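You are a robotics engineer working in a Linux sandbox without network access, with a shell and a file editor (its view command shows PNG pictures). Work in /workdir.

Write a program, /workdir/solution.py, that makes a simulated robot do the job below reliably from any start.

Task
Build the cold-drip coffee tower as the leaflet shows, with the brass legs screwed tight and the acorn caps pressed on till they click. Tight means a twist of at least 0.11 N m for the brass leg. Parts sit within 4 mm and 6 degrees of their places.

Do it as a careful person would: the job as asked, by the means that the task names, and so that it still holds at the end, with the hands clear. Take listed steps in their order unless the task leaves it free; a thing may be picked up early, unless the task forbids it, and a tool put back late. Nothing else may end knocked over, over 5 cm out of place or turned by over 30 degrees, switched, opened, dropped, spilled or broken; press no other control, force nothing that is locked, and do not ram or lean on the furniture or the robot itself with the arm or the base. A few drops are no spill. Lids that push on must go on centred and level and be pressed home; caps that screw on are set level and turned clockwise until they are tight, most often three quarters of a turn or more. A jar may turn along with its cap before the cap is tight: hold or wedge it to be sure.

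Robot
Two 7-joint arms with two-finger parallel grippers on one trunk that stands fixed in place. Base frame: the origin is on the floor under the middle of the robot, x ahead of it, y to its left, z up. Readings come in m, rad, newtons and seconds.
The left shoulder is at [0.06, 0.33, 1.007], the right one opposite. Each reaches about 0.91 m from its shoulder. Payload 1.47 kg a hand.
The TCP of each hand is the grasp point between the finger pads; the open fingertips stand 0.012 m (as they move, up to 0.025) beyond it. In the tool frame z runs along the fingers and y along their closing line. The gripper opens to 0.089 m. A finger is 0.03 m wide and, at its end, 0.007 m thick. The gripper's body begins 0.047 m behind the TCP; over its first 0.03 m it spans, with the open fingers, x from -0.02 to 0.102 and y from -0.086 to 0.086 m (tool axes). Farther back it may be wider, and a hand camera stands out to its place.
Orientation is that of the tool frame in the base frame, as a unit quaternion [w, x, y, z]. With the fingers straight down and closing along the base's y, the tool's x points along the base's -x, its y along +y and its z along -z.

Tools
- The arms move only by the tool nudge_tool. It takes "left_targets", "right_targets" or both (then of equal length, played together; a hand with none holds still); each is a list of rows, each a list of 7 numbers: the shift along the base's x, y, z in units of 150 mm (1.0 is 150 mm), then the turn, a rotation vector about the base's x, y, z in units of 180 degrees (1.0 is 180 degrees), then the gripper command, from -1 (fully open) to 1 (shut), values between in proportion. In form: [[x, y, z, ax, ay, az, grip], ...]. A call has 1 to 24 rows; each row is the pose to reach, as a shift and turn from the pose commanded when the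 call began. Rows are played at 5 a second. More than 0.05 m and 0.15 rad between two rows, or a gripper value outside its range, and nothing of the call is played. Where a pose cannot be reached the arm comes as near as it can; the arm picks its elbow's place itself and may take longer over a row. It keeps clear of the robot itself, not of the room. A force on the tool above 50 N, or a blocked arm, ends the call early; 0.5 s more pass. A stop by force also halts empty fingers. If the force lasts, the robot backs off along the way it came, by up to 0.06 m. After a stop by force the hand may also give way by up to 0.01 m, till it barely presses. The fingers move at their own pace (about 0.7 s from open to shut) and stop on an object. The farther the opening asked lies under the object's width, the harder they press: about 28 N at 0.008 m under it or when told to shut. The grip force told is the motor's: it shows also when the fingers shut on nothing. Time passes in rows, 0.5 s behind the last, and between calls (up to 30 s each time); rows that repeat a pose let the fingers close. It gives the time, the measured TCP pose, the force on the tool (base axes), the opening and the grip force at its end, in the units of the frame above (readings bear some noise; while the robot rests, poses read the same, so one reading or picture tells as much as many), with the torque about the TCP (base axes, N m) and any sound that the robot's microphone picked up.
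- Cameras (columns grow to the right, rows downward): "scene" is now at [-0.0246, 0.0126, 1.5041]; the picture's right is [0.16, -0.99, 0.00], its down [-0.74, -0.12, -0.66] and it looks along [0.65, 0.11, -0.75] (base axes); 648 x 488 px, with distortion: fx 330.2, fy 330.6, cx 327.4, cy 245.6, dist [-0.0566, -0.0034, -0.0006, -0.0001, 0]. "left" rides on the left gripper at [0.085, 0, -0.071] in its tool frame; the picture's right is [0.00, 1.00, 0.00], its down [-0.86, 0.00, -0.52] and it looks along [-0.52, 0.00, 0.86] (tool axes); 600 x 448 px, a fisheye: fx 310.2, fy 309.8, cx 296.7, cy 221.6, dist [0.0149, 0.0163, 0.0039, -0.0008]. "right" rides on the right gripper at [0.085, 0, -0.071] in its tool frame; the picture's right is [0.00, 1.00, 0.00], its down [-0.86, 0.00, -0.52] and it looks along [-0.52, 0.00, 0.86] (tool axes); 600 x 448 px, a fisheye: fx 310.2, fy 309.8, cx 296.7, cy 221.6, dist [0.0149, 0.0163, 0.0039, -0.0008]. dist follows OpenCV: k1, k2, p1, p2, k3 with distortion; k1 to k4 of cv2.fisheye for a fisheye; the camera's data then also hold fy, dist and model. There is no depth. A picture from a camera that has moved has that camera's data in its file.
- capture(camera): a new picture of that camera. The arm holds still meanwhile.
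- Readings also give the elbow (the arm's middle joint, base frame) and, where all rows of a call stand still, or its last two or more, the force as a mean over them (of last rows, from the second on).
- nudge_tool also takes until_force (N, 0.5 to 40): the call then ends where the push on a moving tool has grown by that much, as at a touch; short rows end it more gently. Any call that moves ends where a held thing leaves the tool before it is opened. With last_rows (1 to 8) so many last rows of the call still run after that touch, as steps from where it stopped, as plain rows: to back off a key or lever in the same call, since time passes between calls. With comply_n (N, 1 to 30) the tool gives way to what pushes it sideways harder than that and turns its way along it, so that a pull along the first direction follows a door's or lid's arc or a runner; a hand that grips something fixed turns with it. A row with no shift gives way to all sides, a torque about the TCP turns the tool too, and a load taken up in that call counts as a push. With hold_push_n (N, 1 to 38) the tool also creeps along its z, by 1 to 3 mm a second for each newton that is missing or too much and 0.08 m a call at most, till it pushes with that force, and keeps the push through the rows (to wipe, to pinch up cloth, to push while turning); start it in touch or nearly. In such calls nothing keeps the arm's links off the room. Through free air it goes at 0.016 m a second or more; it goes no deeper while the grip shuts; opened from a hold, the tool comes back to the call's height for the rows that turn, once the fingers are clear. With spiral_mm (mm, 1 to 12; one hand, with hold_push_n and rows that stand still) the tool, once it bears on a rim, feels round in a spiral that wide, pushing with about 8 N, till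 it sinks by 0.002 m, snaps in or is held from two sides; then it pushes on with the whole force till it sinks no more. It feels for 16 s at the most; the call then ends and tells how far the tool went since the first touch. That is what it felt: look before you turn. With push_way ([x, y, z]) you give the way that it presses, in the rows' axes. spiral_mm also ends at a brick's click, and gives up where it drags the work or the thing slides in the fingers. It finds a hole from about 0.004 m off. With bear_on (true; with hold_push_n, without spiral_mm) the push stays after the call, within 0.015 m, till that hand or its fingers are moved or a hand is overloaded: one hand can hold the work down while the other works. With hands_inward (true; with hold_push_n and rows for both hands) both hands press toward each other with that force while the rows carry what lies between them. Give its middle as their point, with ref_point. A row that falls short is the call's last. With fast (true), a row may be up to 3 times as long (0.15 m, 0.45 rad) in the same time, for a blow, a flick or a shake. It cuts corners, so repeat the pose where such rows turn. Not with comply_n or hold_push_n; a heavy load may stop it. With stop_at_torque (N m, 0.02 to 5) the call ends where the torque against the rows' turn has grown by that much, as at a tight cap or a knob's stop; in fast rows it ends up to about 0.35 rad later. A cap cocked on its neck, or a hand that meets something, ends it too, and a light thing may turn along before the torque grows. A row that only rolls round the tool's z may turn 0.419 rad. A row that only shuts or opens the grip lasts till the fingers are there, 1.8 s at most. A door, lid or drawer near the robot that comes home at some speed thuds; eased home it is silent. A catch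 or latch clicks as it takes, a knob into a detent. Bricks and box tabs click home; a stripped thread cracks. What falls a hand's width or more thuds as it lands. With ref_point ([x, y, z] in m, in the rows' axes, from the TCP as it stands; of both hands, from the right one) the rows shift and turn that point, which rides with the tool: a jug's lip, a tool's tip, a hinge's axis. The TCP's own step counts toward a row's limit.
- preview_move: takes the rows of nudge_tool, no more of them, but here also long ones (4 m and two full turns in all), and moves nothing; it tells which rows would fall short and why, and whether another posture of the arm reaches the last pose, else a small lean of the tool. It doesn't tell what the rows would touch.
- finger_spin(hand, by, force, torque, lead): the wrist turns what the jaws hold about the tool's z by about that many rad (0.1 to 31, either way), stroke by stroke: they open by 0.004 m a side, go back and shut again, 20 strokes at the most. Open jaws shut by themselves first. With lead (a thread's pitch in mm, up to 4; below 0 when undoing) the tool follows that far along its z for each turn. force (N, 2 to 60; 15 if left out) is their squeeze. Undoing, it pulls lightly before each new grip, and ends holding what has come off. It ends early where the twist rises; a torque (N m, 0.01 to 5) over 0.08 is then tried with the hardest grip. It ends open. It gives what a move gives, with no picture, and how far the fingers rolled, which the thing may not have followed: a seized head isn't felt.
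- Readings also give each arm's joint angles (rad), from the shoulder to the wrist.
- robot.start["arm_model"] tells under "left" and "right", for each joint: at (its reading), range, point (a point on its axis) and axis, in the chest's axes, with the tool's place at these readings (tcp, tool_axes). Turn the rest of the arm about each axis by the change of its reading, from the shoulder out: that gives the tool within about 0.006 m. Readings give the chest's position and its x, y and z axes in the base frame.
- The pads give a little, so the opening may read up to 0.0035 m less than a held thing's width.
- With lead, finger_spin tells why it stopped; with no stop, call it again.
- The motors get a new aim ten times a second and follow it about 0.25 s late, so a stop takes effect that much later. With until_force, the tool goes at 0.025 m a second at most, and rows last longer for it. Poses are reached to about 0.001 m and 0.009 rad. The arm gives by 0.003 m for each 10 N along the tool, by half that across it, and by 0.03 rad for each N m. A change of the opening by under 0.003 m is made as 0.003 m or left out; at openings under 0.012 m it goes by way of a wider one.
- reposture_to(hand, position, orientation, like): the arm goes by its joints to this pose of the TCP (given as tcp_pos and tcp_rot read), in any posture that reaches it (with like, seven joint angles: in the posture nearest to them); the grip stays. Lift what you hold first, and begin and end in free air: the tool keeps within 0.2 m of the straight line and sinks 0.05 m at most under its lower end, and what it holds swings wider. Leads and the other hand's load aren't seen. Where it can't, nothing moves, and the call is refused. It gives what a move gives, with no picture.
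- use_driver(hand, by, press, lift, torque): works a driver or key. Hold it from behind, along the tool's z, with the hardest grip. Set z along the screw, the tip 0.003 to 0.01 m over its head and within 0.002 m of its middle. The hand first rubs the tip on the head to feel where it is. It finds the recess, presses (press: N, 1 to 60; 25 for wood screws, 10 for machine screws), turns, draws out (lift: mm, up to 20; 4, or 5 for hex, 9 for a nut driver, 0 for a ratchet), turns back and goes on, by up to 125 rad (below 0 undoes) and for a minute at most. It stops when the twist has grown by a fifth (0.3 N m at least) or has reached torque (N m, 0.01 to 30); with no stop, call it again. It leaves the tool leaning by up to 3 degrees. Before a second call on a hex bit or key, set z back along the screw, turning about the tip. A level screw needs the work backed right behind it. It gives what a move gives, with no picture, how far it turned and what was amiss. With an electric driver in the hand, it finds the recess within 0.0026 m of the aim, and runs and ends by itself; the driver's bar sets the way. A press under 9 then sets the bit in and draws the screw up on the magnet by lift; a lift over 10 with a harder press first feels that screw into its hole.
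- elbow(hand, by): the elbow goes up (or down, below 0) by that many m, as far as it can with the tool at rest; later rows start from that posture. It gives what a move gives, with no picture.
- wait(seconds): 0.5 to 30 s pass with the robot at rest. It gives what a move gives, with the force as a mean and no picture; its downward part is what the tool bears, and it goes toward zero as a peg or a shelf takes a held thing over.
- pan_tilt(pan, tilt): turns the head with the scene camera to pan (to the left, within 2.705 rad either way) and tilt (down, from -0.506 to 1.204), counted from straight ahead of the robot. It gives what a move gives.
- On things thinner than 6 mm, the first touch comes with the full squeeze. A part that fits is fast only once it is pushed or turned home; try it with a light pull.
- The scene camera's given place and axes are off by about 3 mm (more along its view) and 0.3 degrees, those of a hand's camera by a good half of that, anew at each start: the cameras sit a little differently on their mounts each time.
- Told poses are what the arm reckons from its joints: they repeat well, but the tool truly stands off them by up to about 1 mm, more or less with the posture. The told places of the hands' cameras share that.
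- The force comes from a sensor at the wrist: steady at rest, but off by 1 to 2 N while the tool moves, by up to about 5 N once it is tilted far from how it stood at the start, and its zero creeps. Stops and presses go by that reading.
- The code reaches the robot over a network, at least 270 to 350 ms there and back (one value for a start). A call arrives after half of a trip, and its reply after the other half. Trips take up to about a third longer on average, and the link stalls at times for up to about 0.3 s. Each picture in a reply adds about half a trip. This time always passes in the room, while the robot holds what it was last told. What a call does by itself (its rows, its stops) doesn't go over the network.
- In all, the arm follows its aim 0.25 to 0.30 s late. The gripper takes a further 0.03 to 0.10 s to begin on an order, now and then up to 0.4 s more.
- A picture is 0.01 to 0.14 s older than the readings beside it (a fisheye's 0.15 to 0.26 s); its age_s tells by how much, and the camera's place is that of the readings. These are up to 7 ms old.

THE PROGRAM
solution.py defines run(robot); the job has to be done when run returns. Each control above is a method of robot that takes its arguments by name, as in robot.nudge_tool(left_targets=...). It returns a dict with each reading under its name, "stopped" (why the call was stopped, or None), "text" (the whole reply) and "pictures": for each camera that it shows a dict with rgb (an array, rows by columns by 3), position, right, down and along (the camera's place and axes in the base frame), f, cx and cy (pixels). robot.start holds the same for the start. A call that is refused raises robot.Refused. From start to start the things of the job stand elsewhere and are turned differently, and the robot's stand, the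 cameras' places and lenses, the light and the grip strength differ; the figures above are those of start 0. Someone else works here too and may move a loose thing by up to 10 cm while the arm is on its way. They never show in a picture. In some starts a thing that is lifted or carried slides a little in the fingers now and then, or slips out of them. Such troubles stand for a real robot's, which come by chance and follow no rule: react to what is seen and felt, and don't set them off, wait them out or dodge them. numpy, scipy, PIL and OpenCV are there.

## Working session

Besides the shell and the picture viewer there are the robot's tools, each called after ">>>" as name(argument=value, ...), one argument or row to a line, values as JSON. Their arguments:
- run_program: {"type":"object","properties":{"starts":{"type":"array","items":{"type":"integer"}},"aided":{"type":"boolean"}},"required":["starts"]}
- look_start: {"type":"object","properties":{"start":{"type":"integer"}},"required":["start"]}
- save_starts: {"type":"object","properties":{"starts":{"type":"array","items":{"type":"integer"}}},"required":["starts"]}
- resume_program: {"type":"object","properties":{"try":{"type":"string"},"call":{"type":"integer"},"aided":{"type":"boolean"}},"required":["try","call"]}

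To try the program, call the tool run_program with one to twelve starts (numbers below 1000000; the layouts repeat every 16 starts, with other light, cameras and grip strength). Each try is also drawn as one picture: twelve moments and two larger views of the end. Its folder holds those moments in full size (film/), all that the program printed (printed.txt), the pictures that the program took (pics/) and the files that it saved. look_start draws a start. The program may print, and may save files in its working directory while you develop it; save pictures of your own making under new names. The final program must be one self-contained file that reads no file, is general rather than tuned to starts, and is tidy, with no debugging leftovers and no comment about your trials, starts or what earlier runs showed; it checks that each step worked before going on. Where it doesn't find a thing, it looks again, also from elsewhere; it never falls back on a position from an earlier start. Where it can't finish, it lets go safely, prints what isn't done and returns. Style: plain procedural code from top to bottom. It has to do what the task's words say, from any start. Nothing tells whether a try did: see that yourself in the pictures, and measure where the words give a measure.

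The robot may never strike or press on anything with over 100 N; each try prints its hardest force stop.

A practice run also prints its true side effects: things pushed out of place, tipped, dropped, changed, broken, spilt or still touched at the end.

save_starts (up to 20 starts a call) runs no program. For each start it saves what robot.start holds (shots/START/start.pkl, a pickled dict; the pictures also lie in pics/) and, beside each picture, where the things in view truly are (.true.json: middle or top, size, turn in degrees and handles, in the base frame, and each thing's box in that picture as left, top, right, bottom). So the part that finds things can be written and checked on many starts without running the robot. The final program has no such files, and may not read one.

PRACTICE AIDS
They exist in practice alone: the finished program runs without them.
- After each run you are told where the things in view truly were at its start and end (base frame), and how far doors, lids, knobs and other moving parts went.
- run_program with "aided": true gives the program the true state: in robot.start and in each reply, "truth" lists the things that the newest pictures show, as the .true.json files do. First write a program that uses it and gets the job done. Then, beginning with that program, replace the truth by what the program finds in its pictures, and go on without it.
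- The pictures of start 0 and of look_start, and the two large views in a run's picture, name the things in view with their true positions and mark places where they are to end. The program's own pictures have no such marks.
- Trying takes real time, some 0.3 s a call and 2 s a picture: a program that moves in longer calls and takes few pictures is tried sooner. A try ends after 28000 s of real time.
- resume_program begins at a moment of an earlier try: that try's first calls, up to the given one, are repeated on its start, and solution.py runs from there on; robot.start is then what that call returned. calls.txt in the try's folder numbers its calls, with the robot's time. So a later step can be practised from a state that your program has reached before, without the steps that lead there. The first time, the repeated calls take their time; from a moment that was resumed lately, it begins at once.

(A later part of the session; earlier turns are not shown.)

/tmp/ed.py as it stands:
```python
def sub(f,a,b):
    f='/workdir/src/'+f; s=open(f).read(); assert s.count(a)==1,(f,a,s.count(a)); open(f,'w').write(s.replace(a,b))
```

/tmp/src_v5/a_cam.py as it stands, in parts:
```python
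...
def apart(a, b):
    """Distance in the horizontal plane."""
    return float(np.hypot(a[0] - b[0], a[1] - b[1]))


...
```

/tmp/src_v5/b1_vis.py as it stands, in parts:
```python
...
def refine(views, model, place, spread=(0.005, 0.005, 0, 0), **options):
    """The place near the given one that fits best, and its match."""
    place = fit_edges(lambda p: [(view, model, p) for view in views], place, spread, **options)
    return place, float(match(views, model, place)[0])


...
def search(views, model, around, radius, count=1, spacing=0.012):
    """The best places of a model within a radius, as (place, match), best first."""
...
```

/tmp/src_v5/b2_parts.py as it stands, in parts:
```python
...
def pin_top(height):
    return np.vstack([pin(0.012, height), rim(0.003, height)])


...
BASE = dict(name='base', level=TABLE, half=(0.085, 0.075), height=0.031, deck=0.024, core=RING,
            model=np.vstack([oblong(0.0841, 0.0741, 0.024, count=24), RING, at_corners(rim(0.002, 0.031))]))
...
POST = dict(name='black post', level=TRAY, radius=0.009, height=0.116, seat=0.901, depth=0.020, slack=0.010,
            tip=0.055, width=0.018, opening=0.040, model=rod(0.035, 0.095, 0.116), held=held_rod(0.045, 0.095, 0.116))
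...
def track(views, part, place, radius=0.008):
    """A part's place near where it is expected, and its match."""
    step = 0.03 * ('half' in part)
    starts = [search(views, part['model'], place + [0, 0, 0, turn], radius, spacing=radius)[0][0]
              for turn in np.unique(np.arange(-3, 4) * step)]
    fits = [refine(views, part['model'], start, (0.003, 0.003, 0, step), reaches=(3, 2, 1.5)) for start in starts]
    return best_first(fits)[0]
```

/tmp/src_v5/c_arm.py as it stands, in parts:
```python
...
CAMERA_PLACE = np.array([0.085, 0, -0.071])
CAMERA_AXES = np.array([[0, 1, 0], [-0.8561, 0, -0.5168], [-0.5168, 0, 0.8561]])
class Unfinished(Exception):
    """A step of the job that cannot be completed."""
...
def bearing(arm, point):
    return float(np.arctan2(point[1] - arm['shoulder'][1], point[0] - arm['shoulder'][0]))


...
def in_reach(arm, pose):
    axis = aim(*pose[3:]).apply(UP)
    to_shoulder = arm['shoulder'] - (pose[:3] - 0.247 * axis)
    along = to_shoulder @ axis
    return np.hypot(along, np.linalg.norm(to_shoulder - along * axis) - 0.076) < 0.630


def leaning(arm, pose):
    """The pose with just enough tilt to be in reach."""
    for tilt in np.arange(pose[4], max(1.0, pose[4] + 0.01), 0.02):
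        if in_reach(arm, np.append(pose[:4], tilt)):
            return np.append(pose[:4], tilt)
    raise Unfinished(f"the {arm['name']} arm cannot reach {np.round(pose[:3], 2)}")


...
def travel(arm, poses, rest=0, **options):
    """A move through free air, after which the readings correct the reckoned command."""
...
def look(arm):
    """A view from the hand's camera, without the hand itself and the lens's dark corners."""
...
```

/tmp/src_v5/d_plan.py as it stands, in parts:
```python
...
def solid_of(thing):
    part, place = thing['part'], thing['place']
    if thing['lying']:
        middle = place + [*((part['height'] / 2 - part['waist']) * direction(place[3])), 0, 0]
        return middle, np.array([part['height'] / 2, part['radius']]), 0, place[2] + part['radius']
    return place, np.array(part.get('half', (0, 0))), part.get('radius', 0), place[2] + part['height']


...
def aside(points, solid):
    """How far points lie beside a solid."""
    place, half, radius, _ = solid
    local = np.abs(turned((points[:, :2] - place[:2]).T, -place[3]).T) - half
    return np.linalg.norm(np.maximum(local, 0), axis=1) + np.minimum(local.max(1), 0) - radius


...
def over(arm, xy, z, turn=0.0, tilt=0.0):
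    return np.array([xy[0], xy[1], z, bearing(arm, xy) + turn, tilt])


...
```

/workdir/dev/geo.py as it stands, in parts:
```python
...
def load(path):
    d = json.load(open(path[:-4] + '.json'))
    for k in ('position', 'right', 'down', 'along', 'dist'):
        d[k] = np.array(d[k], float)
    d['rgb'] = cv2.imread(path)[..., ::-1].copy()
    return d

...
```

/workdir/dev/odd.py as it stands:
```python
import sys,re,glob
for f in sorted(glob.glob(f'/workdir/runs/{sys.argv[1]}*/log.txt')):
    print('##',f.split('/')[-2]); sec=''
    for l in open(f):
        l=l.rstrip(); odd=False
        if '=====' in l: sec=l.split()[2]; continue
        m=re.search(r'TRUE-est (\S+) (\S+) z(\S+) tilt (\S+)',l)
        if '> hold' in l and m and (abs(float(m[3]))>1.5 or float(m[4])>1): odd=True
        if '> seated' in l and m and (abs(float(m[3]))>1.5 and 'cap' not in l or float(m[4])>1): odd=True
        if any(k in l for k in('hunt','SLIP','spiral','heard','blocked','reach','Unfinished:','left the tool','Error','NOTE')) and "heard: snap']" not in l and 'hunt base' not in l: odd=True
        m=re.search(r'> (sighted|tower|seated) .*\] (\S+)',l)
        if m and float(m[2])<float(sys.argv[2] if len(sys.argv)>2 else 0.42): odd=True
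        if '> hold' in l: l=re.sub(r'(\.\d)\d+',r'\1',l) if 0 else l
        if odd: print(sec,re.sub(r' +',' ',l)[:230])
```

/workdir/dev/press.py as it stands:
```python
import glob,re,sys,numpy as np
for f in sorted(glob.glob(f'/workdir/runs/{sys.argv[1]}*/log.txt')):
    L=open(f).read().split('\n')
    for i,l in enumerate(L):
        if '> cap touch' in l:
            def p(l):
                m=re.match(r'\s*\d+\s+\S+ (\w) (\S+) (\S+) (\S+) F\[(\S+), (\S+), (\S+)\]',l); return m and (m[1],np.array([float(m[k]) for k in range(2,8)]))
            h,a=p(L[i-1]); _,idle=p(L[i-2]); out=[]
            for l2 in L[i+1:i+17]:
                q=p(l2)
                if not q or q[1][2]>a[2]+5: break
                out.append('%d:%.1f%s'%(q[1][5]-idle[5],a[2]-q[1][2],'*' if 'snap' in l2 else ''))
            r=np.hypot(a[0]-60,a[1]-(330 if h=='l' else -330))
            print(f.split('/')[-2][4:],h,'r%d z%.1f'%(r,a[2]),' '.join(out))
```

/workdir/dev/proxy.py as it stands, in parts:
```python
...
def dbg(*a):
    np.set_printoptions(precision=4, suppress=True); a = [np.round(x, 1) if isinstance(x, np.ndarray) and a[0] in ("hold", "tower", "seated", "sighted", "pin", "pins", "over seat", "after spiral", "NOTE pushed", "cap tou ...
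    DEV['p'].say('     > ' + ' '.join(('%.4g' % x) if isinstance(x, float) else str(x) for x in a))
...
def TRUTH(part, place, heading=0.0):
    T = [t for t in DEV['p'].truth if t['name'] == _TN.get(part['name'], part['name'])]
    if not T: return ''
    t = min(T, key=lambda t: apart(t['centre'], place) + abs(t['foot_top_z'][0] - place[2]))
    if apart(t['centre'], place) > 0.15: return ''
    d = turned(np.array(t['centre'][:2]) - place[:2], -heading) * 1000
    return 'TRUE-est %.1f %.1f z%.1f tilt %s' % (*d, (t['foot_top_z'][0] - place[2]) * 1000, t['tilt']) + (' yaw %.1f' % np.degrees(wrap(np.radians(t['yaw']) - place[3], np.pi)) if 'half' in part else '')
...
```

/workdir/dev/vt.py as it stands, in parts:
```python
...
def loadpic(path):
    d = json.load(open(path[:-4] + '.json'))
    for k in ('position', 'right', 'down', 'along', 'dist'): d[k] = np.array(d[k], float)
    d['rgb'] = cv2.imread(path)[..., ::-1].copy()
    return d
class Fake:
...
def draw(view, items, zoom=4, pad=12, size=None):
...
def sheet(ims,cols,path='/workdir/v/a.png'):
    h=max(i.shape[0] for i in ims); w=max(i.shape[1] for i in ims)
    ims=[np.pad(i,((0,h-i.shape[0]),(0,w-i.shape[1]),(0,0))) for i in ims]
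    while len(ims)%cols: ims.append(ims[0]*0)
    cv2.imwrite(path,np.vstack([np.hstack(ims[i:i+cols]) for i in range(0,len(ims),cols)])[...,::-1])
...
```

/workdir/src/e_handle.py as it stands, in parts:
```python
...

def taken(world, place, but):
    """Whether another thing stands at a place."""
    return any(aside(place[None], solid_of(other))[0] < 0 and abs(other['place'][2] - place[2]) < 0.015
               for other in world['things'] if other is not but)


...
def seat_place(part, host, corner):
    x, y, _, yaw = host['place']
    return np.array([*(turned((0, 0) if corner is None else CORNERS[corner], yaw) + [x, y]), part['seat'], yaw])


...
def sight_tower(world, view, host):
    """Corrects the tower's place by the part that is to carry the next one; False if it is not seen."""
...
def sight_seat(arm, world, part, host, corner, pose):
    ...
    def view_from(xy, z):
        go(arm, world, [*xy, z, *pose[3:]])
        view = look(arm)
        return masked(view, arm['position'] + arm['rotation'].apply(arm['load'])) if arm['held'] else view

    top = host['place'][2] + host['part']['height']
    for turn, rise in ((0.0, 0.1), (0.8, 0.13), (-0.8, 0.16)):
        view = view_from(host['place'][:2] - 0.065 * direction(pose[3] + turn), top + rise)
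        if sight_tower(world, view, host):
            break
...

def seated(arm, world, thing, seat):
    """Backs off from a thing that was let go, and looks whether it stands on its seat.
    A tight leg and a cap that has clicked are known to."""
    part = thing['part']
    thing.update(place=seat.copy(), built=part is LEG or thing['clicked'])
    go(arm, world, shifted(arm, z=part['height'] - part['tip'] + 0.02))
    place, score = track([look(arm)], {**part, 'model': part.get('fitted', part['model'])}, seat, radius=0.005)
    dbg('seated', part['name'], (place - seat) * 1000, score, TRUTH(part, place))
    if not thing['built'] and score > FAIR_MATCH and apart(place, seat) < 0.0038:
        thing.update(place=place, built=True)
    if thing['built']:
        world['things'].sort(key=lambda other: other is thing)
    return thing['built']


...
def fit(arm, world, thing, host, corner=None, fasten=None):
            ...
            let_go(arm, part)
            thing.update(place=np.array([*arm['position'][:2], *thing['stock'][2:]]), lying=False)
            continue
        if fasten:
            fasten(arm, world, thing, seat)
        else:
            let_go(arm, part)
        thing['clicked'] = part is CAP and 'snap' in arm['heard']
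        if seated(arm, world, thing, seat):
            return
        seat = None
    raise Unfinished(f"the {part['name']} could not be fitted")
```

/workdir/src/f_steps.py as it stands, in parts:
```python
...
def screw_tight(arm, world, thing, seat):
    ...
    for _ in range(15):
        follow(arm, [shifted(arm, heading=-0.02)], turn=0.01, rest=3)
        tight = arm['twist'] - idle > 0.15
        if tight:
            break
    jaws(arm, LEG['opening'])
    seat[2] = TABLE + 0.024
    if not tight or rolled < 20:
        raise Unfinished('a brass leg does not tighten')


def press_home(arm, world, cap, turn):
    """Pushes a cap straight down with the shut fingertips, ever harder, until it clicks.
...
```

```bash
cd /workdir && cat > /tmp/p2.py <<'E'
exec(open('/workdir/dev/vt.py').read())
S=list(pickle.load(open('/workdir/runs/033_start64/saves.pkl','rb')).values())[-1]; mount=S['arms'][1]['mount']
F=[f for f in sorted(glob.glob('/workdir/runs/032_start64/pics/*.png'), key=lambda f: int(os.path.basename(f).split('_')[0]))]
def vw(f,gap):
    p=loadpic(f); A=np.array([p['right'],p['down'],p['along']]); R=Rotation.from_matrix(A.T@np.linalg.inv(CAMERA_AXES.T))
    arm={'name':'right','robot':Fake(p),'mount':mount,'rotation':R,'position':p['position']-R.apply(CAMERA_PLACE),'gap':gap}
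    return arm,look(arm)
for f in F[-11:-4]: print(os.path.basename(f), vw(f,0.04)[0]['position'])
seat=np.array([0.434,0.063,0.901,0])
a,v=vw(F[-5],0.04); print('seated',track([v],POST,seat,0.005))
ims=[draw(v,[(POST['model'],track([v],POST,seat,0.005)[0])],size=400)]
for f in F[-11:-9]:
    a,v=vw(f,0.04); r=refine([v],pin_top(0.032),np.array([0.434,0.063,0.889,0]),(0.001,0.001,0,0),reaches=(5,3,2)); print(r); ims.append(draw(v,[(pin_top(0.032),r[0])],size=400,pad=25))
sheet(ims,3)
E
python3 /tmp/p2.py; for s in 65 72; do grep -A12 -m1 "> rolled" runs/033_start$s/log.txt | cut -c1-110 | tail -9; done; python3 dev/odd.py 033 | grep -v "> hold" | cut -c1-170
```

```text
363_right.png [0.4611 0.0524 1.0191]
365_right.png [0.4222 0.0484 0.9607]
367_right.png [ 0.4614 -0.1436  0.9216]
371_right.png [ 0.4613 -0.1436  0.84  ]
375_right.png [ 0.4605 -0.1438  0.8802]
377_right.png [0.4393 0.0662 1.0348]
387_right.png [0.435  0.0653 1.0614]
seated (array([0.436 , 0.0654, 0.901 , 0.    ]), 0.7909530580787112)
(array([0.4315, 0.0638, 0.889 , 0.    ]), 0.292627089549851)
(array([0.4342, 0.0649, 0.889 , 0.    ]), 0.23351277612093635)
  80  300.1 l 634.2 -30.1 885.6 F[0.2, 0.2, 0.2] Tz0.02 gap40.0 J6,7 [1.3, -0.0]   
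  81  302.1 l 633.8 -30.2 967.2 F[0.0, 0.0, 0.0] Tz0.02 gap40.0 J6,7 [1.4, -0.0]   
  82 capture left #25
     > seated brass leg [0.2 0.  0.  0. ] 0.5346 TRUE-est -0.3 0.1 z0.0 tilt 0
     > ===== leg3 call 82
     > plan brass leg 0 take [ 0.674   0.2575  0.866  -0.1176  0.    ] put [ 0.6578  0.0834  0.888  -0.3912  0
  83  305.6 l 538.3 61.7 886.1 F[-0.1, 0.1, -0.4] Tz0.01 gap40.0 J6,7 [1.0, 0.1]   
  84 capture left #26
     > tower base [-0.  -0.2  0.   5.6] 0.7388 TRUE-est 0.1 -0.3 z0.0 tilt 0 yaw -0.5
  89  323.9 l 683.6 26.7 969.3 F[0.3, 0.3, -0.2] Tz0.0 gap39.7 J6,7 [1.3, 0.0]   
  90 capture left #27
     > seated brass leg [0.  0.8 0.  0. ] 0.6115 TRUE-est -0.2 -0.6 z0.0 tilt 0
     > ===== leg3 call 90
     > plan brass leg 0 take [ 0.6604  0.2647  0.866  -0.1083  0.    ] put [ 0.5785 -0.0242  0.888  -0.5993  0
  91  327.5 l 556.3 80.3 886.1 F[0.1, 0.1, -0.1] Tz0.0 gap39.7 J6,7 [1.0, -0.1]   
  92 capture left #28
     > tower base [ 0.1  0.1  0.  -0. ] 0.7406 TRUE-est -0.2 0.7 z0.0 tilt 0 yaw 0.5
  93  331.7 l 660.4 264.9 947.9 F[0.2, 0.3, -0.1] Tz0.0 gap39.7 J6,7 [1.2, -0.0]   
## 033_start64
ost3  > NOTE pushed [ 0.6 -0.8 0.4]
ost1  > NOTE pushed [ 0.1 -0.4 0.4]
## 033_start65
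ost1  > NOTE pushed [-0.7 0.2 0.4]
## 033_start72
ost1  > NOTE pushed [-0.4 1.1 18.2]
ost1  356 1125.1 r 576.8 -25.8 981.3 F[-0.4, 0.9, 0.4] Tz0.03 gap17.1 J6,7 [1.3, 0.2] {'hold_push_n': 8, 'spiral_mm': 4} row 3 (right hand): it sank and bears again, or i
ost1  > after spiral [-2.6 -0.7 0.6]
```

View /workdir/v/a.png

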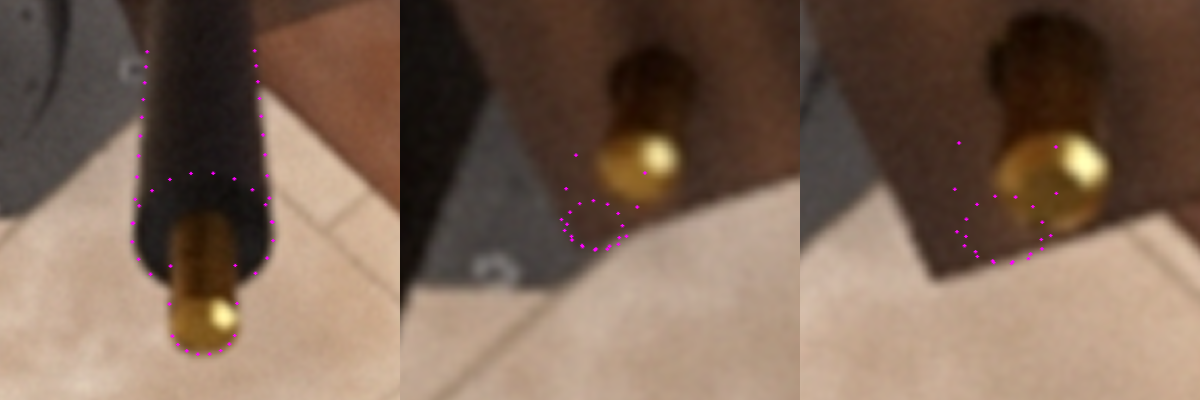

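```bash
cd /workdir && cat > /tmp/e6.py <<'E'
exec(open('/tmp/ed.py').read())
sub('e_handle.py','''def taken(world, place, but):
    """Whether another thing stands at a place."""
    return any(aside(place[None], solid_of(other))[0] < 0 and abs(other['place'][2] - place[2]) < 0.015
               for other in world['things'] if other is not but)
''','''def taken(world, place, thing):
    """Whether the base, another loose thing or a like one stands at a place."""
    return any(aside(place[None], solid_of(other))[0] < 0 and abs(other['place'][2] - place[2]) < 0.015
               for other in world['things']
               if other is not thing and (other['part'] is BASE or other['part'] is thing['part'] or not other['built']))
''')
sub('e_handle.py','''def seated(arm, world, thing, seat):
    """Backs off from a thing that was let go, and looks whether it stands on its seat.
    A tight leg and a cap that has clicked are known to."""
''','''def seated(arm, world, thing, seat, host, corner):
    """Backs off from a thing that was let go, and looks whether it stands on its seat, which may
    have been pushed along. A tight leg and a cap that has clicked are known to."""
''')
sub('e_handle.py','''    place, score = track([look(arm)], {**part, 'model': part.get('fitted', part['model'])}, seat, radius=0.005)
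    dbg('seated', part['name'], (place - seat) * 1000, score, TRUTH(part, place))
''','''    view = look(arm)
    place, score = track([view], {**part, 'model': part.get('fitted', part['model'])}, seat, radius=0.01)
    dbg('seated', part['name'], (place - seat) * 1000, score, TRUTH(part, place))
    if apart(place, seat) >= 0.0038 and sight_tower(world, view, host):
        seat = seat_place(part, host, corner)
        dbg('NOTE resighted', (place - seat) * 1000)
''')
sub('e_handle.py',"        if seated(arm, world, thing, seat):","        if seated(arm, world, thing, seat, host, corner):")
sub('f_steps.py','''        raise Unfinished('a brass leg does not tighten')
''','''        raise Unfinished('a brass leg does not tighten')
    thing.update(place=seat.copy(), built=True)
    travel(arm, [over(arm, arm['goal'], arm['goal'][2])], turn=0.3)
''')
sub('c_arm.py','''    """The pose with just enough tilt to be in reach."""
    for tilt in np.arange(pose[4], max(1.0, pose[4] + 0.01), 0.02):
        if in_reach(arm, np.append(pose[:4], tilt)):
            return np.append(pose[:4], tilt)
''','''    """The pose with just enough tilt to be in reach; where tilt alone will not do, turned to face ahead."""
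    for heading in np.linspace(pose[3], bearing(arm, pose), 4):
        for tilt in np.arange(pose[4], max(1.0, pose[4] + 0.01), 0.02):
            if in_reach(arm, np.array([*pose[:3], heading, tilt])):
                return np.array([*pose[:3], heading, tilt])
''')
E
python3 /tmp/e6.py; python3 dev/final.py; grep -h "> seated" runs/029*/log.txt runs/033*/log.txt | python3 -c "
import sys,re,collections,numpy as np
R=collections.defaultdict(list)
for l in sys.stdin:
    m=re.search(r'> seated (.*?) \[(.*)\] (\S+)',l); d=np.array(m[2].split(),float)
    R[m[1]].append([float(m[3]),np.hypot(*d[:2])])
for k,v in R.items(): v=np.array(v); print(k,len(v),'score min/mean',v[:,0].min(),v[:,0].mean().round(2),'dist mean/max',v[:,1].mean().round(2),np.sort(v[:,1])[-3:].round(1))
"
```

```text
long 791 if other is not thing and (other['part'] is BASE or other['p
1443 lines
brass leg 44 score min/mean 0.4701 0.61 dist mean/max 1.02 [3.3 5.1 8.4]
carafe 11 score min/mean 0.7884 0.84 dist mean/max 0.71 [0.9 1.  2.8]
wide-hole shelf 11 score min/mean 0.5308 0.61 dist mean/max 0.48 [0.6 0.8 0.8]
grounds cup 11 score min/mean 0.7989 0.82 dist mean/max 0.42 [0.5 0.7 0.9]
stem filter 11 score min/mean 0.6007 0.76 dist mean/max 0.45 [0.6 0.7 0.9]
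black post 44 score min/mean 0.6152 0.75 dist mean/max 0.64 [1.6 1.6 1.7]
narrow-hole shelf 11 score min/mean 0.5112 0.59 dist mean/max 0.42 [0.5 0.6 0.9]
acorn cap 44 score min/mean 0.5142 0.67 dist mean/max 0.55 [1.  1.  2.5]
drip tank 11 score min/mean 0.6272 0.68 dist mean/max 0.58 [0.8 0.9 0.9]
lid 11 score min/mean 0.6107 0.65 dist mean/max 0.65 [0.7 0.7 1.8]
```

```bash
cd /workdir && cat > /tmp/e7.py <<'E'
exec(open('/tmp/ed.py').read())
sub('f_steps.py',"arm['goal'][2])], turn=0.3)","arm['goal'][2])])")
sub('e_handle.py','''    return any(aside(place[None], solid_of(other))[0] < 0 and abs(other['place'][2] - place[2]) < 0.015
               for other in world['things']
               if other is not thing and (other['part'] is BASE or other['part'] is thing['part'] or not other['built']))
''','''    others = [other for other in world['things']
              if other['part'] is BASE or other['part'] is thing['part'] or not other['built']]
    return any(aside(place[None], solid_of(other))[0] < 0 and abs(other['place'][2] - place[2]) < 0.015
               for other in others if other is not thing)
''')
E
python3 /tmp/e7.py; python3 dev/final.py; cp solution.py /tmp/final_v2.py; cp -r src /tmp/src_v6; python3 dev/build.py
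```

```text
1444 lines
```

>>> run_program(
  starts=[76,77,78,79,80,81,82,84,88,93],
  aided=true,
)

```text
start 76: the program ran to its end; ended at 1452 s after 559 calls; force stops 0; side effects: none; picture: runs/034_start76/film.png
truly, at the start (base frame, m): coffee tower base middle [0.628, -0.018, 0.77], turned -163.0 degrees; wide-hole shelf middle [0.518, 0.331, 0.785], turned -86.0 degrees; narrow-hole shelf middle [0.682, 0.341, 0.785], turned -86.0 degrees; black post middle [0.479, -0.18, 0.819], turned -92.0 degrees; black post middle [0.559, -0.182, 0.819], turned -92.0 degrees; black post middle [0.639, -0.184, 0.819], turned -92.0 degrees; black post middle [0.719, -0.186, 0.819], turned -92.0 degrees; cold brew carafe middle [0.479, -0.358, 0.801], turned -92.0 degrees; grounds cup middle [0.589, -0.371, 0.795], turned -92.0 degrees; stem filter middle [0.536, -0.283, 0.802], turned -92.0 degrees; drip tank middle [0.709, -0.361, 0.811], turned -92.0 degrees; drip tank lid middle [0.675, -0.259, 0.777], turned -92.0 degrees; brass leg middle [0.489, 0.193, 0.832], turned -86.0 degrees; brass leg middle [0.569, 0.198, 0.832], turned -86.0 degrees; brass leg middle [0.649, 0.203, 0.832], turned -86.0 degrees; brass leg middle [0.729, 0.208, 0.832], turned -86.0 degrees
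truly, at the end (base frame, m): coffee tower base middle [0.536, 0.011, 0.77], turned -164.0 degrees; wide-hole shelf middle [0.536, 0.011, 0.895], turned 15.0 degrees; narrow-hole shelf middle [0.536, 0.01, 1.002], turned 15.0 degrees; black post middle [0.493, -0.051, 0.959], turned -78.0 degrees; black post middle [0.467, 0.042, 0.959], turned -88.0 degrees; black post middle [0.604, -0.02, 0.959], turned -87.0 degrees; black post middle [0.579, 0.072, 0.959], turned -66.0 degrees; cold brew carafe middle [0.536, 0.011, 0.819], turned -75.0 degrees; grounds cup middle [0.536, 0.011, 0.913], turned -52.0 degrees; stem filter middle [0.536, 0.01, 0.924], turned -62.0 degrees; drip tank middle [0.537, 0.01, 1.034], turned -54.0 degrees; drip tank lid middle [0.537, 0.01, 1.093], turned -63.0 degrees; brass leg middle [0.605, -0.02, 0.85], turned -102.0 degrees; brass leg middle [0.579, 0.072, 0.85], turned -99.0 degrees; brass leg middle [0.493, -0.051, 0.85], turned -114.0 degrees; brass leg middle [0.467, 0.041, 0.85], turned -110.0 degrees
The tower is built.

start 77: the program ran to its end; ended at 1621 s after 627 calls; force stops 0; side effects: none; picture: runs/034_start77/film.png
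truly, at the start (base frame, m): coffee tower base middle [0.652, 0.204, 0.77], turned -148.0 degrees; wide-hole shelf middle [0.593, 0.525, 0.785], turned -90.0 degrees; narrow-hole shelf middle [0.757, 0.526, 0.785], turned -90.0 degrees; black post middle [0.525, 0.01, 0.819], turned -90.0 degrees; black post middle [0.605, 0.01, 0.819], turned -90.0 degrees; black post middle [0.685, 0.01, 0.819], turned -90.0 degrees; black post middle [0.765, 0.01, 0.819], turned -90.0 degrees; cold brew carafe middle [0.53, -0.168, 0.801], turned -90.0 degrees; grounds cup middle [0.64, -0.178, 0.795], turned -90.0 degrees; stem filter middle [0.585, -0.092, 0.802], turned -90.0 degrees; drip tank middle [0.76, -0.165, 0.811], turned -90.0 degrees; drip tank lid middle [0.723, -0.064, 0.777], turned -90.0 degrees; brass leg middle [0.556, 0.389, 0.832], turned -90.0 degrees; brass leg middle [0.636, 0.39, 0.832], turned -90.0 degrees; brass leg middle [0.716, 0.39, 0.832], turned -90.0 degrees; brass leg middle [0.796, 0.39, 0.832], turned -90.0 degrees
truly, at the end (base frame, m): coffee tower base middle [0.565, 0.179, 0.77], turned -147.0 degrees; wide-hole shelf middle [0.565, 0.179, 0.895], turned -146.0 degrees; narrow-hole shelf middle [0.565, 0.18, 1.002], turned -147.0 degrees; black post middle [0.543, 0.107, 0.959], turned -92.0 degrees; black post middle [0.49, 0.188, 0.959], turned -72.0 degrees; black post middle [0.64, 0.171, 0.959], turned -74.0 degrees; black post middle [0.588, 0.252, 0.959], turned -68.0 degrees; cold brew carafe middle [0.564, 0.179, 0.819], turned -73.0 degrees; grounds cup middle [0.565, 0.179, 0.913], turned -59.0 degrees; stem filter middle [0.564, 0.18, 0.924], turned -69.0 degrees; drip tank middle [0.565, 0.181, 1.034], turned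 -58.0 degrees; drip tank lid middle [0.566, 0.18, 1.093], turned -63.0 degrees; brass leg middle [0.64, 0.171, 0.85], turned -112.0 degrees; brass leg middle [0.587, 0.251, 0.85], turned -97.0 degrees; brass leg middle [0.543, 0.107, 0.85], turned -98.0 degrees; brass leg middle [0.49, 0.188, 0.85], turned -109.0 degrees
The tower is built.

start 78: the program ran to its end; ended at 1489 s after 555 calls; force stops 0; side effects: none; picture: runs/034_start78/film.png
truly, at the start (base frame, m): coffee tower base middle [0.677, 0.079, 0.77], turned -118.0 degrees; wide-hole shelf middle [0.533, 0.414, 0.785], turned -99.0 degrees; narrow-hole shelf middle [0.695, 0.387, 0.785], turned -99.0 degrees; black post middle [0.469, -0.131, 0.819], turned -86.0 degrees; black post middle [0.549, -0.125, 0.819], turned -86.0 degrees; black post middle [0.629, -0.119, 0.819], turned -86.0 degrees; black post middle [0.708, -0.113, 0.819], turned -86.0 degrees; cold brew carafe middle [0.488, -0.308, 0.801], turned -86.0 degrees; grounds cup middle [0.598, -0.31, 0.795], turned -86.0 degrees; stem filter middle [0.537, -0.228, 0.802], turned -86.0 degrees; drip tank middle [0.717, -0.288, 0.811], turned -86.0 degrees; drip tank lid middle [0.672, -0.19, 0.777], turned -86.0 degrees; brass leg middle [0.473, 0.286, 0.832], turned -99.0 degrees; brass leg middle [0.552, 0.273, 0.832], turned -99.0 degrees; brass leg middle [0.631, 0.26, 0.832], turned -99.0 degrees; brass leg middle [0.71, 0.247, 0.832], turned -99.0 degrees
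truly, at the end (base frame, m): coffee tower base middle [0.517, 0.075, 0.77], turned -115.0 degrees; wide-hole shelf middle [0.517, 0.075, 0.895], turned 65.0 degrees; narrow-hole shelf middle [0.518, 0.075, 1.002], turned 65.0 degrees; black post middle [0.45, 0.043, 0.959], turned -68.0 degrees; black post middle [0.536, 0.003, 0.959], turned -84.0 degrees; black post middle [0.499, 0.148, 0.959], turned -36.0 degrees; black post middle [0.586, 0.107, 0.959], turned -64.0 degrees; cold brew carafe middle [0.518, 0.075, 0.819], turned -24.0 degrees; grounds cup middle [0.517, 0.076, 0.913], turned -46.0 degrees; stem filter middle [0.517, 0.076, 0.924], turned -56.0 degrees; drip tank middle [0.519, 0.075, 1.034], turned -48.0 degrees; drip tank lid middle [0.519, 0.075, 1.093], turned -58.0 degrees; brass leg middle [0.536, 0.002, 0.85], turned -120.0 degrees; brass leg middle [0.586, 0.107, 0.85], turned -108.0 degrees; brass leg middle [0.449, 0.043, 0.85], turned -121.0 degrees; brass leg middle [0.499, 0.148, 0.85], turned -107.0 degrees
The tower is built.

start 79: the program ran to its end; ended at 1485 s after 540 calls; force stops 0; side effects: none; picture: runs/034_start79/film.png
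truly, at the start (base frame, m): coffee tower base middle [0.66, 0.079, 0.77], turned 92.0 degrees; wide-hole shelf middle [0.529, 0.433, 0.785], turned -84.0 degrees; narrow-hole shelf middle [0.692, 0.448, 0.785], turned -84.0 degrees; black post middle [0.477, -0.094, 0.819], turned -90.0 degrees; black post middle [0.557, -0.093, 0.819], turned -90.0 degrees; black post middle [0.637, -0.093, 0.819], turned -90.0 degrees; black post middle [0.717, -0.093, 0.819], turned -90.0 degrees; cold brew carafe middle [0.483, -0.272, 0.801], turned -90.0 degrees; grounds cup middle [0.593, -0.281, 0.795], turned -90.0 degrees; stem filter middle [0.537, -0.195, 0.802], turned -90.0 degrees; drip tank middle [0.713, -0.268, 0.811], turned -90.0 degrees; drip tank lid middle [0.675, -0.167, 0.777], turned -90.0 degrees; brass leg middle [0.504, 0.294, 0.832], turned -84.0 degrees; brass leg middle [0.584, 0.301, 0.832], turned -84.0 degrees; brass leg middle [0.663, 0.309, 0.832], turned -84.0 degrees; brass leg middle [0.743, 0.317, 0.832], turned -84.0 degrees
truly, at the end (base frame, m): coffee tower base middle [0.538, 0.095, 0.77], turned 91.0 degrees; wide-hole shelf middle [0.539, 0.095, 0.895], turned 92.0 degrees; narrow-hole shelf middle [0.538, 0.095, 1.002], turned 91.0 degrees; black post middle [0.492, 0.036, 0.959], turned -79.0 degrees; black post middle [0.588, 0.038, 0.959], turned -81.0 degrees; black post middle [0.489, 0.151, 0.959], turned -64.0 degrees; black post middle [0.585, 0.154, 0.959], turned -67.0 degrees; cold brew carafe middle [0.538, 0.094, 0.819], turned -11.0 degrees; grounds cup middle [0.538, 0.094, 0.913], turned -54.0 degrees; stem filter middle [0.539, 0.094, 0.924], turned -64.0 degrees; drip tank middle [0.539, 0.096, 1.034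], turned -54.0 degrees; drip tank lid middle [0.54, 0.096, 1.093], turned -64.0 degrees; brass leg middle [0.588, 0.038, 0.85], turned -105.0 degrees; brass leg middle [0.585, 0.154, 0.85], turned -97.0 degrees; brass leg middle [0.492, 0.036, 0.85], turned -115.0 degrees; brass leg middle [0.489, 0.152, 0.85], turned -103.0 degrees
The tower is built.

start 80: the program ran to its end; ended at 1436 s after 541 calls; force stops 0; side effects: none; picture: runs/034_start80/film.png
truly, at the start (base frame, m): coffee tower base middle [0.63, 0.106, 0.77], turned -114.0 degrees; wide-hole shelf middle [0.527, 0.47, 0.785], turned -100.0 degrees; narrow-hole shelf middle [0.688, 0.442, 0.785], turned -100.0 degrees; black post middle [0.459, -0.145, 0.819], turned -76.0 degrees; black post middle [0.536, -0.126, 0.819], turned -76.0 degrees; black post middle [0.614, -0.106, 0.819], turned -76.0 degrees; black post middle [0.692, -0.086, 0.819], turned -76.0 degrees; cold brew carafe middle [0.508, -0.317, 0.801], turned -76.0 degrees; grounds cup middle [0.617, -0.299, 0.795], turned -76.0 degrees; stem filter middle [0.592, -0.227, 0.802], turned 55.0 degrees; drip tank middle [0.73, -0.257, 0.811], turned -76.0 degrees; drip tank lid middle [0.669, -0.168, 0.777], turned -76.0 degrees; brass leg middle [0.466, 0.343, 0.832], turned -100.0 degrees; brass leg middle [0.545, 0.329, 0.832], turned -100.0 degrees; brass leg middle [0.623, 0.315, 0.832], turned -100.0 degrees; brass leg middle [0.702, 0.301, 0.832], turned -100.0 degrees
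truly, at the end (base frame, m): coffee tower base middle [0.499, 0.095, 0.77], turned -113.0 degrees; wide-hole shelf middle [0.498, 0.095, 0.895], turned 67.0 degrees; narrow-hole shelf middle [0.499, 0.095, 1.002], turned 67.0 degrees; black post middle [0.432, 0.061, 0.959], turned -55.0 degrees; black post middle [0.519, 0.023, 0.959], turned -73.0 degrees; black post middle [0.477, 0.167, 0.959], turned -37.0 degrees; black post middle [0.566, 0.128, 0.959], turned -55.0 degrees; cold brew carafe middle [0.499, 0.095, 0.819], turned -11.0 degrees; grounds cup middle [0.499, 0.095, 0.913], turned -12.0 degrees; stem filter middle [0.498, 0.095, 0.924], turned 87.0 degrees; drip tank middle [0.5, 0.095, 1.034], turned -37.0 degrees; drip tank lid middle [0.5, 0.095, 1.093], turned -46.0 degrees; brass leg middle [0.52, 0.022, 0.85], turned -135.0 degrees; brass leg middle [0.566, 0.129, 0.85], turned -120.0 degrees; brass leg middle [0.432, 0.061, 0.85], turned -133.0 degrees; brass leg middle [0.478, 0.167, 0.85], turned -118.0 degrees
The tower is built.

start 81: the program ran to its end; ended at 1476 s after 556 calls; force stops 0; side effects: none; picture: runs/034_start81/film.png
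truly, at the start (base frame, m): coffee tower base middle [0.716, 0.062, 0.77], turned 80.0 degrees; wide-hole shelf middle [0.613, 0.387, 0.785], turned -82.0 degrees; narrow-hole shelf middle [0.776, 0.408, 0.785], turned -82.0 degrees; black post middle [0.56, -0.18, 0.819], turned -81.0 degrees; black post middle [0.639, -0.168, 0.819], turned -81.0 degrees; black post middle [0.718, -0.156, 0.819], turned -81.0 degrees; black post middle [0.797, -0.144, 0.819], turned -81.0 degrees; cold brew carafe middle [0.591, -0.355, 0.801], turned -81.0 degrees; grounds cup middle [0.702, -0.349, 0.795], turned -81.0 degrees; stem filter middle [0.691, -0.257, 0.802], turned -101.0 degrees; drip tank middle [0.818, -0.318, 0.811], turned -81.0 degrees; drip tank lid middle [0.767, -0.224, 0.777], turned -81.0 degrees; brass leg middle [0.594, 0.247, 0.832], turned -82.0 degrees; brass leg middle [0.673, 0.257, 0.832], turned -82.0 degrees; brass leg middle [0.752, 0.268, 0.832], turned -82.0 degrees; brass leg middle [0.832, 0.278, 0.832], turned -82.0 degrees
truly, at the end (base frame, m): coffee tower base middle [0.599, 0.041, 0.77], turned 77.0 degrees; wide-hole shelf middle [0.6, 0.041, 0.895], turned -103.0 degrees; narrow-hole shelf middle [0.599, 0.041, 1.002], turned -102.0 degrees; black post middle [0.54, -0.006, 0.959], turned -64.0 degrees; black post middle [0.633, -0.026, 0.959], turned -69.0 degrees; black post middle [0.565, 0.107, 0.959], turned -67.0 degrees; black post middle [0.659, 0.087, 0.959], turned -61.0 degrees; cold brew carafe middle [0.6, 0.041, 0.819], turned 2.0 degrees; grounds cup middle [0.6, 0.04, 0.913], turned -45.0 degrees; stem filter middle [0.6, 0.04, 0.924], turned -73.0 degrees; drip tank middle [0.6, 0.04, 1.034], turned -48.0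 degrees; drip tank lid middle [0.6, 0.04, 1.093], turned -55.0 degrees; brass leg middle [0.633, -0.026, 0.85], turned -105.0 degrees; brass leg middle [0.658, 0.087, 0.85], turned -96.0 degrees; brass leg middle [0.54, -0.006, 0.85], turned -111.0 degrees; brass leg middle [0.565, 0.108, 0.85], turned -99.0 degrees
The tower is built.

start 82: the program ran to its end; ended at 1446 s after 559 calls; force stops 0; side effects: none; picture: runs/034_start82/film.png
truly, at the start (base frame, m): coffee tower base middle [0.702, 0.135, 0.77], turned 109.0 degrees; wide-hole shelf middle [0.552, 0.44, 0.785], turned -83.0 degrees; narrow-hole shelf middle [0.715, 0.462, 0.785], turned -83.0 degrees; black post middle [0.529, -0.04, 0.819], turned -92.0 degrees; black post middle [0.609, -0.042, 0.819], turned -92.0 degrees; black post middle [0.689, -0.045, 0.819], turned -92.0 degrees; black post middle [0.769, -0.047, 0.819], turned -92.0 degrees; cold brew carafe middle [0.528, -0.218, 0.801], turned -92.0 degrees; grounds cup middle [0.638, -0.231, 0.795], turned -92.0 degrees; stem filter middle [0.586, -0.144, 0.802], turned -92.0 degrees; drip tank middle [0.758, -0.222, 0.811], turned -92.0 degrees; drip tank lid middle [0.724, -0.12, 0.777], turned -92.0 degrees; brass leg middle [0.532, 0.301, 0.832], turned -83.0 degrees; brass leg middle [0.611, 0.311, 0.832], turned -83.0 degrees; brass leg middle [0.691, 0.321, 0.832], turned -83.0 degrees; brass leg middle [0.77, 0.332, 0.832], turned -83.0 degrees
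truly, at the end (base frame, m): coffee tower base middle [0.557, 0.129, 0.77], turned 113.0 degrees; wide-hole shelf middle [0.557, 0.128, 0.895], turned 113.0 degrees; narrow-hole shelf middle [0.558, 0.128, 1.002], turned 113.0 degrees; black post middle [0.535, 0.057, 0.959], turned -86.0 degrees; black post middle [0.491, 0.164, 0.959], turned -70.0 degrees; black post middle [0.624, 0.093, 0.959], turned -79.0 degrees; black post middle [0.58, 0.2, 0.959], turned -68.0 degrees; cold brew carafe middle [0.557, 0.128, 0.819], turned 6.0 degrees; grounds cup middle [0.557, 0.128, 0.913], turned -59.0 degrees; stem filter middle [0.557, 0.128, 0.924], turned -68.0 degrees; drip tank middle [0.558, 0.129, 1.034], turned -58.0 degrees; drip tank lid middle [0.558, 0.129, 1.093], turned -67.0 degrees; brass leg middle [0.624, 0.093, 0.85], turned -98.0 degrees; brass leg middle [0.535, 0.057, 0.85], turned -107.0 degrees; brass leg middle [0.579, 0.201, 0.85], turned -96.0 degrees; brass leg middle [0.49, 0.164, 0.85], turned -99.0 degrees
The tower is built.

start 84: the program ran to its end; ended at 1442 s after 549 calls; force stops 0; side effects: none; picture: runs/034_start84/film.png
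truly, at the start (base frame, m): coffee tower base middle [0.702, 0.07, 0.77], turned 11.0 degrees; wide-hole shelf middle [0.611, 0.45, 0.785], turned -92.0 degrees; narrow-hole shelf middle [0.775, 0.443, 0.785], turned -92.0 degrees; black post middle [0.574, -0.12, 0.819], turned -86.0 degrees; black post middle [0.654, -0.114, 0.819], turned -86.0 degrees; black post middle [0.734, -0.108, 0.819], turned -86.0 degrees; black post middle [0.814, -0.103, 0.819], turned -86.0 degrees; cold brew carafe middle [0.592, -0.297, 0.801], turned -86.0 degrees; grounds cup middle [0.702, -0.299, 0.795], turned -86.0 degrees; stem filter middle [0.641, -0.217, 0.802], turned -86.0 degrees; drip tank middle [0.821, -0.278, 0.811], turned -86.0 degrees; drip tank lid middle [0.777, -0.18, 0.777], turned -86.0 degrees; brass leg middle [0.567, 0.316, 0.832], turned -92.0 degrees; brass leg middle [0.647, 0.312, 0.832], turned -92.0 degrees; brass leg middle [0.727, 0.309, 0.832], turned -92.0 degrees; brass leg middle [0.807, 0.306, 0.832], turned -92.0 degrees
truly, at the end (base frame, m): coffee tower base middle [0.591, 0.049, 0.77], turned 11.0 degrees; wide-hole shelf middle [0.592, 0.049, 0.895], turned -169.0 degrees; narrow-hole shelf middle [0.592, 0.049, 1.002], turned -169.0 degrees; black post middle [0.544, -0.009, 0.959], turned -74.0 degrees; black post middle [0.525, 0.085, 0.959], turned -53.0 degrees; black post middle [0.657, 0.013, 0.959], turned -80.0 degrees; black post middle [0.64, 0.107, 0.959], turned -66.0 degrees; cold brew carafe middle [0.592, 0.049, 0.819], turned -77.0 degrees; grounds cup middle [0.591, 0.05, 0.913], turned -53.0 degrees; stem filter middle [0.592, 0.049, 0.924], turned -62.0 degrees; drip tank middle [0.592, 0.049, 1.034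], turned -54.0 degrees; drip tank lid middle [0.593, 0.049, 1.093], turned -68.0 degrees; brass leg middle [0.657, 0.013, 0.85], turned -112.0 degrees; brass leg middle [0.639, 0.107, 0.85], turned -117.0 degrees; brass leg middle [0.544, -0.009, 0.85], turned -122.0 degrees; brass leg middle [0.525, 0.085, 0.85], turned -112.0 degrees
The tower is built.

start 88: the program ran to its end; ended at 1504 s after 568 calls; force stops 0; side effects: none; picture: runs/034_start88/film.png
truly, at the start (base frame, m): coffee tower base middle [0.71, 0.077, 0.77], turned 26.0 degrees; wide-hole shelf middle [0.605, 0.396, 0.785], turned -84.0 degrees; narrow-hole shelf middle [0.768, 0.413, 0.785], turned -84.0 degrees; black post middle [0.567, -0.158, 0.819], turned -87.0 degrees; black post middle [0.647, -0.153, 0.819], turned -87.0 degrees; black post middle [0.727, -0.148, 0.819], turned -87.0 degrees; black post middle [0.807, -0.144, 0.819], turned -87.0 degrees; cold brew carafe middle [0.583, -0.335, 0.801], turned -87.0 degrees; grounds cup middle [0.693, -0.339, 0.795], turned -87.0 degrees; stem filter middle [0.665, -0.255, 0.802], turned -128.0 degrees; drip tank middle [0.812, -0.319, 0.811], turned -87.0 degrees; drip tank lid middle [0.769, -0.22, 0.777], turned -87.0 degrees; brass leg middle [0.581, 0.257, 0.832], turned -84.0 degrees; brass leg middle [0.66, 0.265, 0.832], turned -84.0 degrees; brass leg middle [0.74, 0.273, 0.832], turned -84.0 degrees; brass leg middle [0.819, 0.281, 0.832], turned -84.0 degrees
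truly, at the end (base frame, m): coffee tower base middle [0.604, 0.044, 0.77], turned 26.0 degrees; wide-hole shelf middle [0.605, 0.043, 0.895], turned 26.0 degrees; narrow-hole shelf middle [0.605, 0.044, 1.002], turned -154.0 degrees; black post middle [0.574, -0.025, 0.959], turned -75.0 degrees; black post middle [0.531, 0.061, 0.959], turned -77.0 degrees; black post middle [0.678, 0.026, 0.959], turned -73.0 degrees; black post middle [0.635, 0.112, 0.959], turned -68.0 degrees; cold brew carafe middle [0.604, 0.044, 0.819], turned -63.0 degrees; grounds cup middle [0.606, 0.043, 0.913], turned -40.0 degrees; stem filter middle [0.606, 0.043, 0.924], turned -101.0 degrees; drip tank middle [0.605, 0.043, 1.034], turned -53.0 degrees; drip tank lid middle [0.605, 0.043, 1.093], turned -61.0 degrees; brass leg middle [0.677, 0.026, 0.85], turned -100.0 degrees; brass leg middle [0.573, -0.025, 0.85], turned -109.0 degrees; brass leg middle [0.635, 0.112, 0.85], turned -98.0 degrees; brass leg middle [0.531, 0.061, 0.85], turned -103.0 degrees
The tower is built.

start 93: the program ran to its end; ended at 1470 s after 559 calls; force stops 0; side effects: none; picture: runs/034_start93/film.png
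truly, at the start (base frame, m): coffee tower base middle [0.652, 0.204, 0.77], turned -148.0 degrees; wide-hole shelf middle [0.593, 0.525, 0.785], turned -90.0 degrees; narrow-hole shelf middle [0.757, 0.526, 0.785], turned -90.0 degrees; black post middle [0.525, 0.01, 0.819], turned -90.0 degrees; black post middle [0.605, 0.01, 0.819], turned -90.0 degrees; black post middle [0.685, 0.01, 0.819], turned -90.0 degrees; black post middle [0.765, 0.01, 0.819], turned -90.0 degrees; cold brew carafe middle [0.53, -0.168, 0.801], turned -90.0 degrees; grounds cup middle [0.64, -0.178, 0.795], turned -90.0 degrees; stem filter middle [0.585, -0.092, 0.802], turned -90.0 degrees; drip tank middle [0.76, -0.165, 0.811], turned -90.0 degrees; drip tank lid middle [0.723, -0.064, 0.777], turned -90.0 degrees; brass leg middle [0.556, 0.389, 0.832], turned -90.0 degrees; brass leg middle [0.636, 0.39, 0.832], turned -90.0 degrees; brass leg middle [0.716, 0.39, 0.832], turned -90.0 degrees; brass leg middle [0.796, 0.39, 0.832], turned -90.0 degrees
truly, at the end (base frame, m): coffee tower base middle [0.561, 0.175, 0.77], turned -145.0 degrees; wide-hole shelf middle [0.562, 0.174, 0.895], turned -145.0 degrees; narrow-hole shelf middle [0.562, 0.175, 1.002], turned -145.0 degrees; black post middle [0.542, 0.102, 0.959], turned -85.0 degrees; black post middle [0.486, 0.181, 0.959], turned -71.0 degrees; black post middle [0.637, 0.169, 0.959], turned -78.0 degrees; black post middle [0.582, 0.247, 0.959], turned -68.0 degrees; cold brew carafe middle [0.561, 0.175, 0.819], turned -75.0 degrees; grounds cup middle [0.562, 0.174, 0.913], turned -59.0 degrees; stem filter middle [0.561, 0.175, 0.924], turned -69.0 degrees; drip tank middle [0.562, 0.176, 1.034], turned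 -58.0 degrees; drip tank lid middle [0.562, 0.176, 1.093], turned -66.0 degrees; brass leg middle [0.636, 0.169, 0.85], turned -113.0 degrees; brass leg middle [0.542, 0.102, 0.85], turned -118.0 degrees; brass leg middle [0.581, 0.247, 0.85], turned -105.0 degrees; brass leg middle [0.486, 0.181, 0.85], turned -107.0 degrees
The tower is built.
```

```bash
cd /workdir && python3 dev/odd.py 034 | grep -v "> hold" | cut -c1-175; python3 dev/press.py 034 | grep -v '\*$'
```

```text
## 034_start76
ost2  > tower wide-hole shelf [-0.1 -0.1 0. 6.7] 0.3939 TRUE-est -0.5 0.6 z0.0 tilt 0 yaw -0.2
set_tank  > tower narrow-hole shelf [ -0.1 -0.2 0. -16.1] 0.4175 TRUE-est -1.1 -0.5 z0.0 tilt 0 yaw 0.3
set_tank  > sighted drip tank [-0.3 -0. 0. 0. ] 0.3734 TRUE-est 0.0 0.2 z0.0 tilt 0
set_tank  > hunt drip tank 0.7216 [ 0.7098 -0.361 0.761 0. ] False other 0.3009
set_tank  > sighted drip tank [-0.3 -0. 0. 0. ] 0.3964 TRUE-est 0.2 0.3 z0.0 tilt 0
set_tank  512 1360.2 r 708.3 -361.3 890.4 F[-0.2, -0.2, 0.1] Tz-0.02 gap0.0 J6,7 [1.2, 0.0] row 7 (right hand): the held thing left the tool
set_tank  > SLIPPED
set_tank  > hunt drip tank 0.6516 [ 0.7085 -0.3612 0.761 0. ] False other 0.2886
set_tank  > sighted drip tank [-0.2 -0. 0. 0. ] 0.3043 TRUE-est -0.1 0.5 z0.0 tilt 0
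## 034_start77
leg2  122 456.1 l 643.8 272.2 931.2 F[-0.1, -0.2, -0.1] Tz0.0 gap0.0 J6,7 [1.1, -0.0] row 7 (left hand): the held thing left the tool
leg2  > SLIPPED
leg2  > hunt brass leg 0.5967 [0.6676 0.239 0.7642 4.4636] True other 0.3262
leg2  > NOTE lying (0.09, 3.141592653589793, 0) [np.float64(0.114), np.float64(0.139), np.float64(0.151), np.float64(0.072), np.float64(0.063), np.float64(0.169), np.float64(0
leg2  > NOTE aside [ 0.6745 0.4282 0.7884 -1.4717 0. ] [0.716 0.3895 0.761 0. ] 0.04101 234
leg2  > hunt brass leg 0.5801 [0.6748 0.4327 0.77 1.6483] True other 0.3172
leg2  > NOTE lying (0.09, 0, -0.3) [np.float64(0.079), np.float64(0.084), np.float64(0.096), np.float64(0.12), np.float64(0.084), np.float64(0.131), np.float64(0.184)]
leg2  > NOTE aside [0.7348 0.4074 0.8586 0.1137 1.27 ] [0.716 0.3895 0.761 0. ] 0.012 351
leg2  > hunt brass leg 0.7471 [0.7466 0.4086 0.761 0. ] False other 0.4974
leg2  > NOTE slid 35.14
leg1  > NOTE set back
leg1  > SLIPPED
leg1  > hunt brass leg 0.683 [0.7963 0.3899 0.761 0. ] False other 0.4873
ost1  > NOTE slid 2.938
## 034_start78
lay_wide_shelf  > NOTE pushed [ 0.3 -0.3 28.6]
lay_wide_shelf  220 854.7 l 475.5 94.7 913.7 F[2.5, -2.4, -0.3] Tz0.0 gap38.8 J6,7 [1.0, -1.4] {'hold_push_n': 8, 'spiral_mm': 4} row 3 (left hand): it sank and bears again, o
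lay_wide_shelf  > after spiral [-1.8 -0.2 -0.6]
## 034_start79
## 034_start80
set_tank  > tower narrow-hole shelf [0.7 0.2 0. 2.8] 0.4008 TRUE-est -0.8 0.6 z0.0 tilt 0 yaw 0.6
## 034_start81
ost1  > NOTE pushed [-0.7 0.1 0.9]
## 034_start82
ost1  > NOTE pushed [-0.8 -0.1 0.6]
## 034_start84
## 034_start88
leg1  147 606.1 l 730.1 213.5 933.3 F[-0.7, 0.7, -0.3] Tz0.0 gap0.0 J6,7 [0.8, -0.0] row 6 (left hand): the held thing left the tool
leg1  > SLIPPED
leg1  > hunt brass leg 0.7365 [0.7925 0.2595 0.761 0. ] False other 0.381
ost4  > NOTE slid 4.88
cap3  > sighted acorn cap [ 1.2 -3.8 0. 0. ] 0.01832
cap3  > hunt acorn cap 0.8453 [ 0.6294 -0.251 0.761 0. ] False other 0
## 034_start93
```

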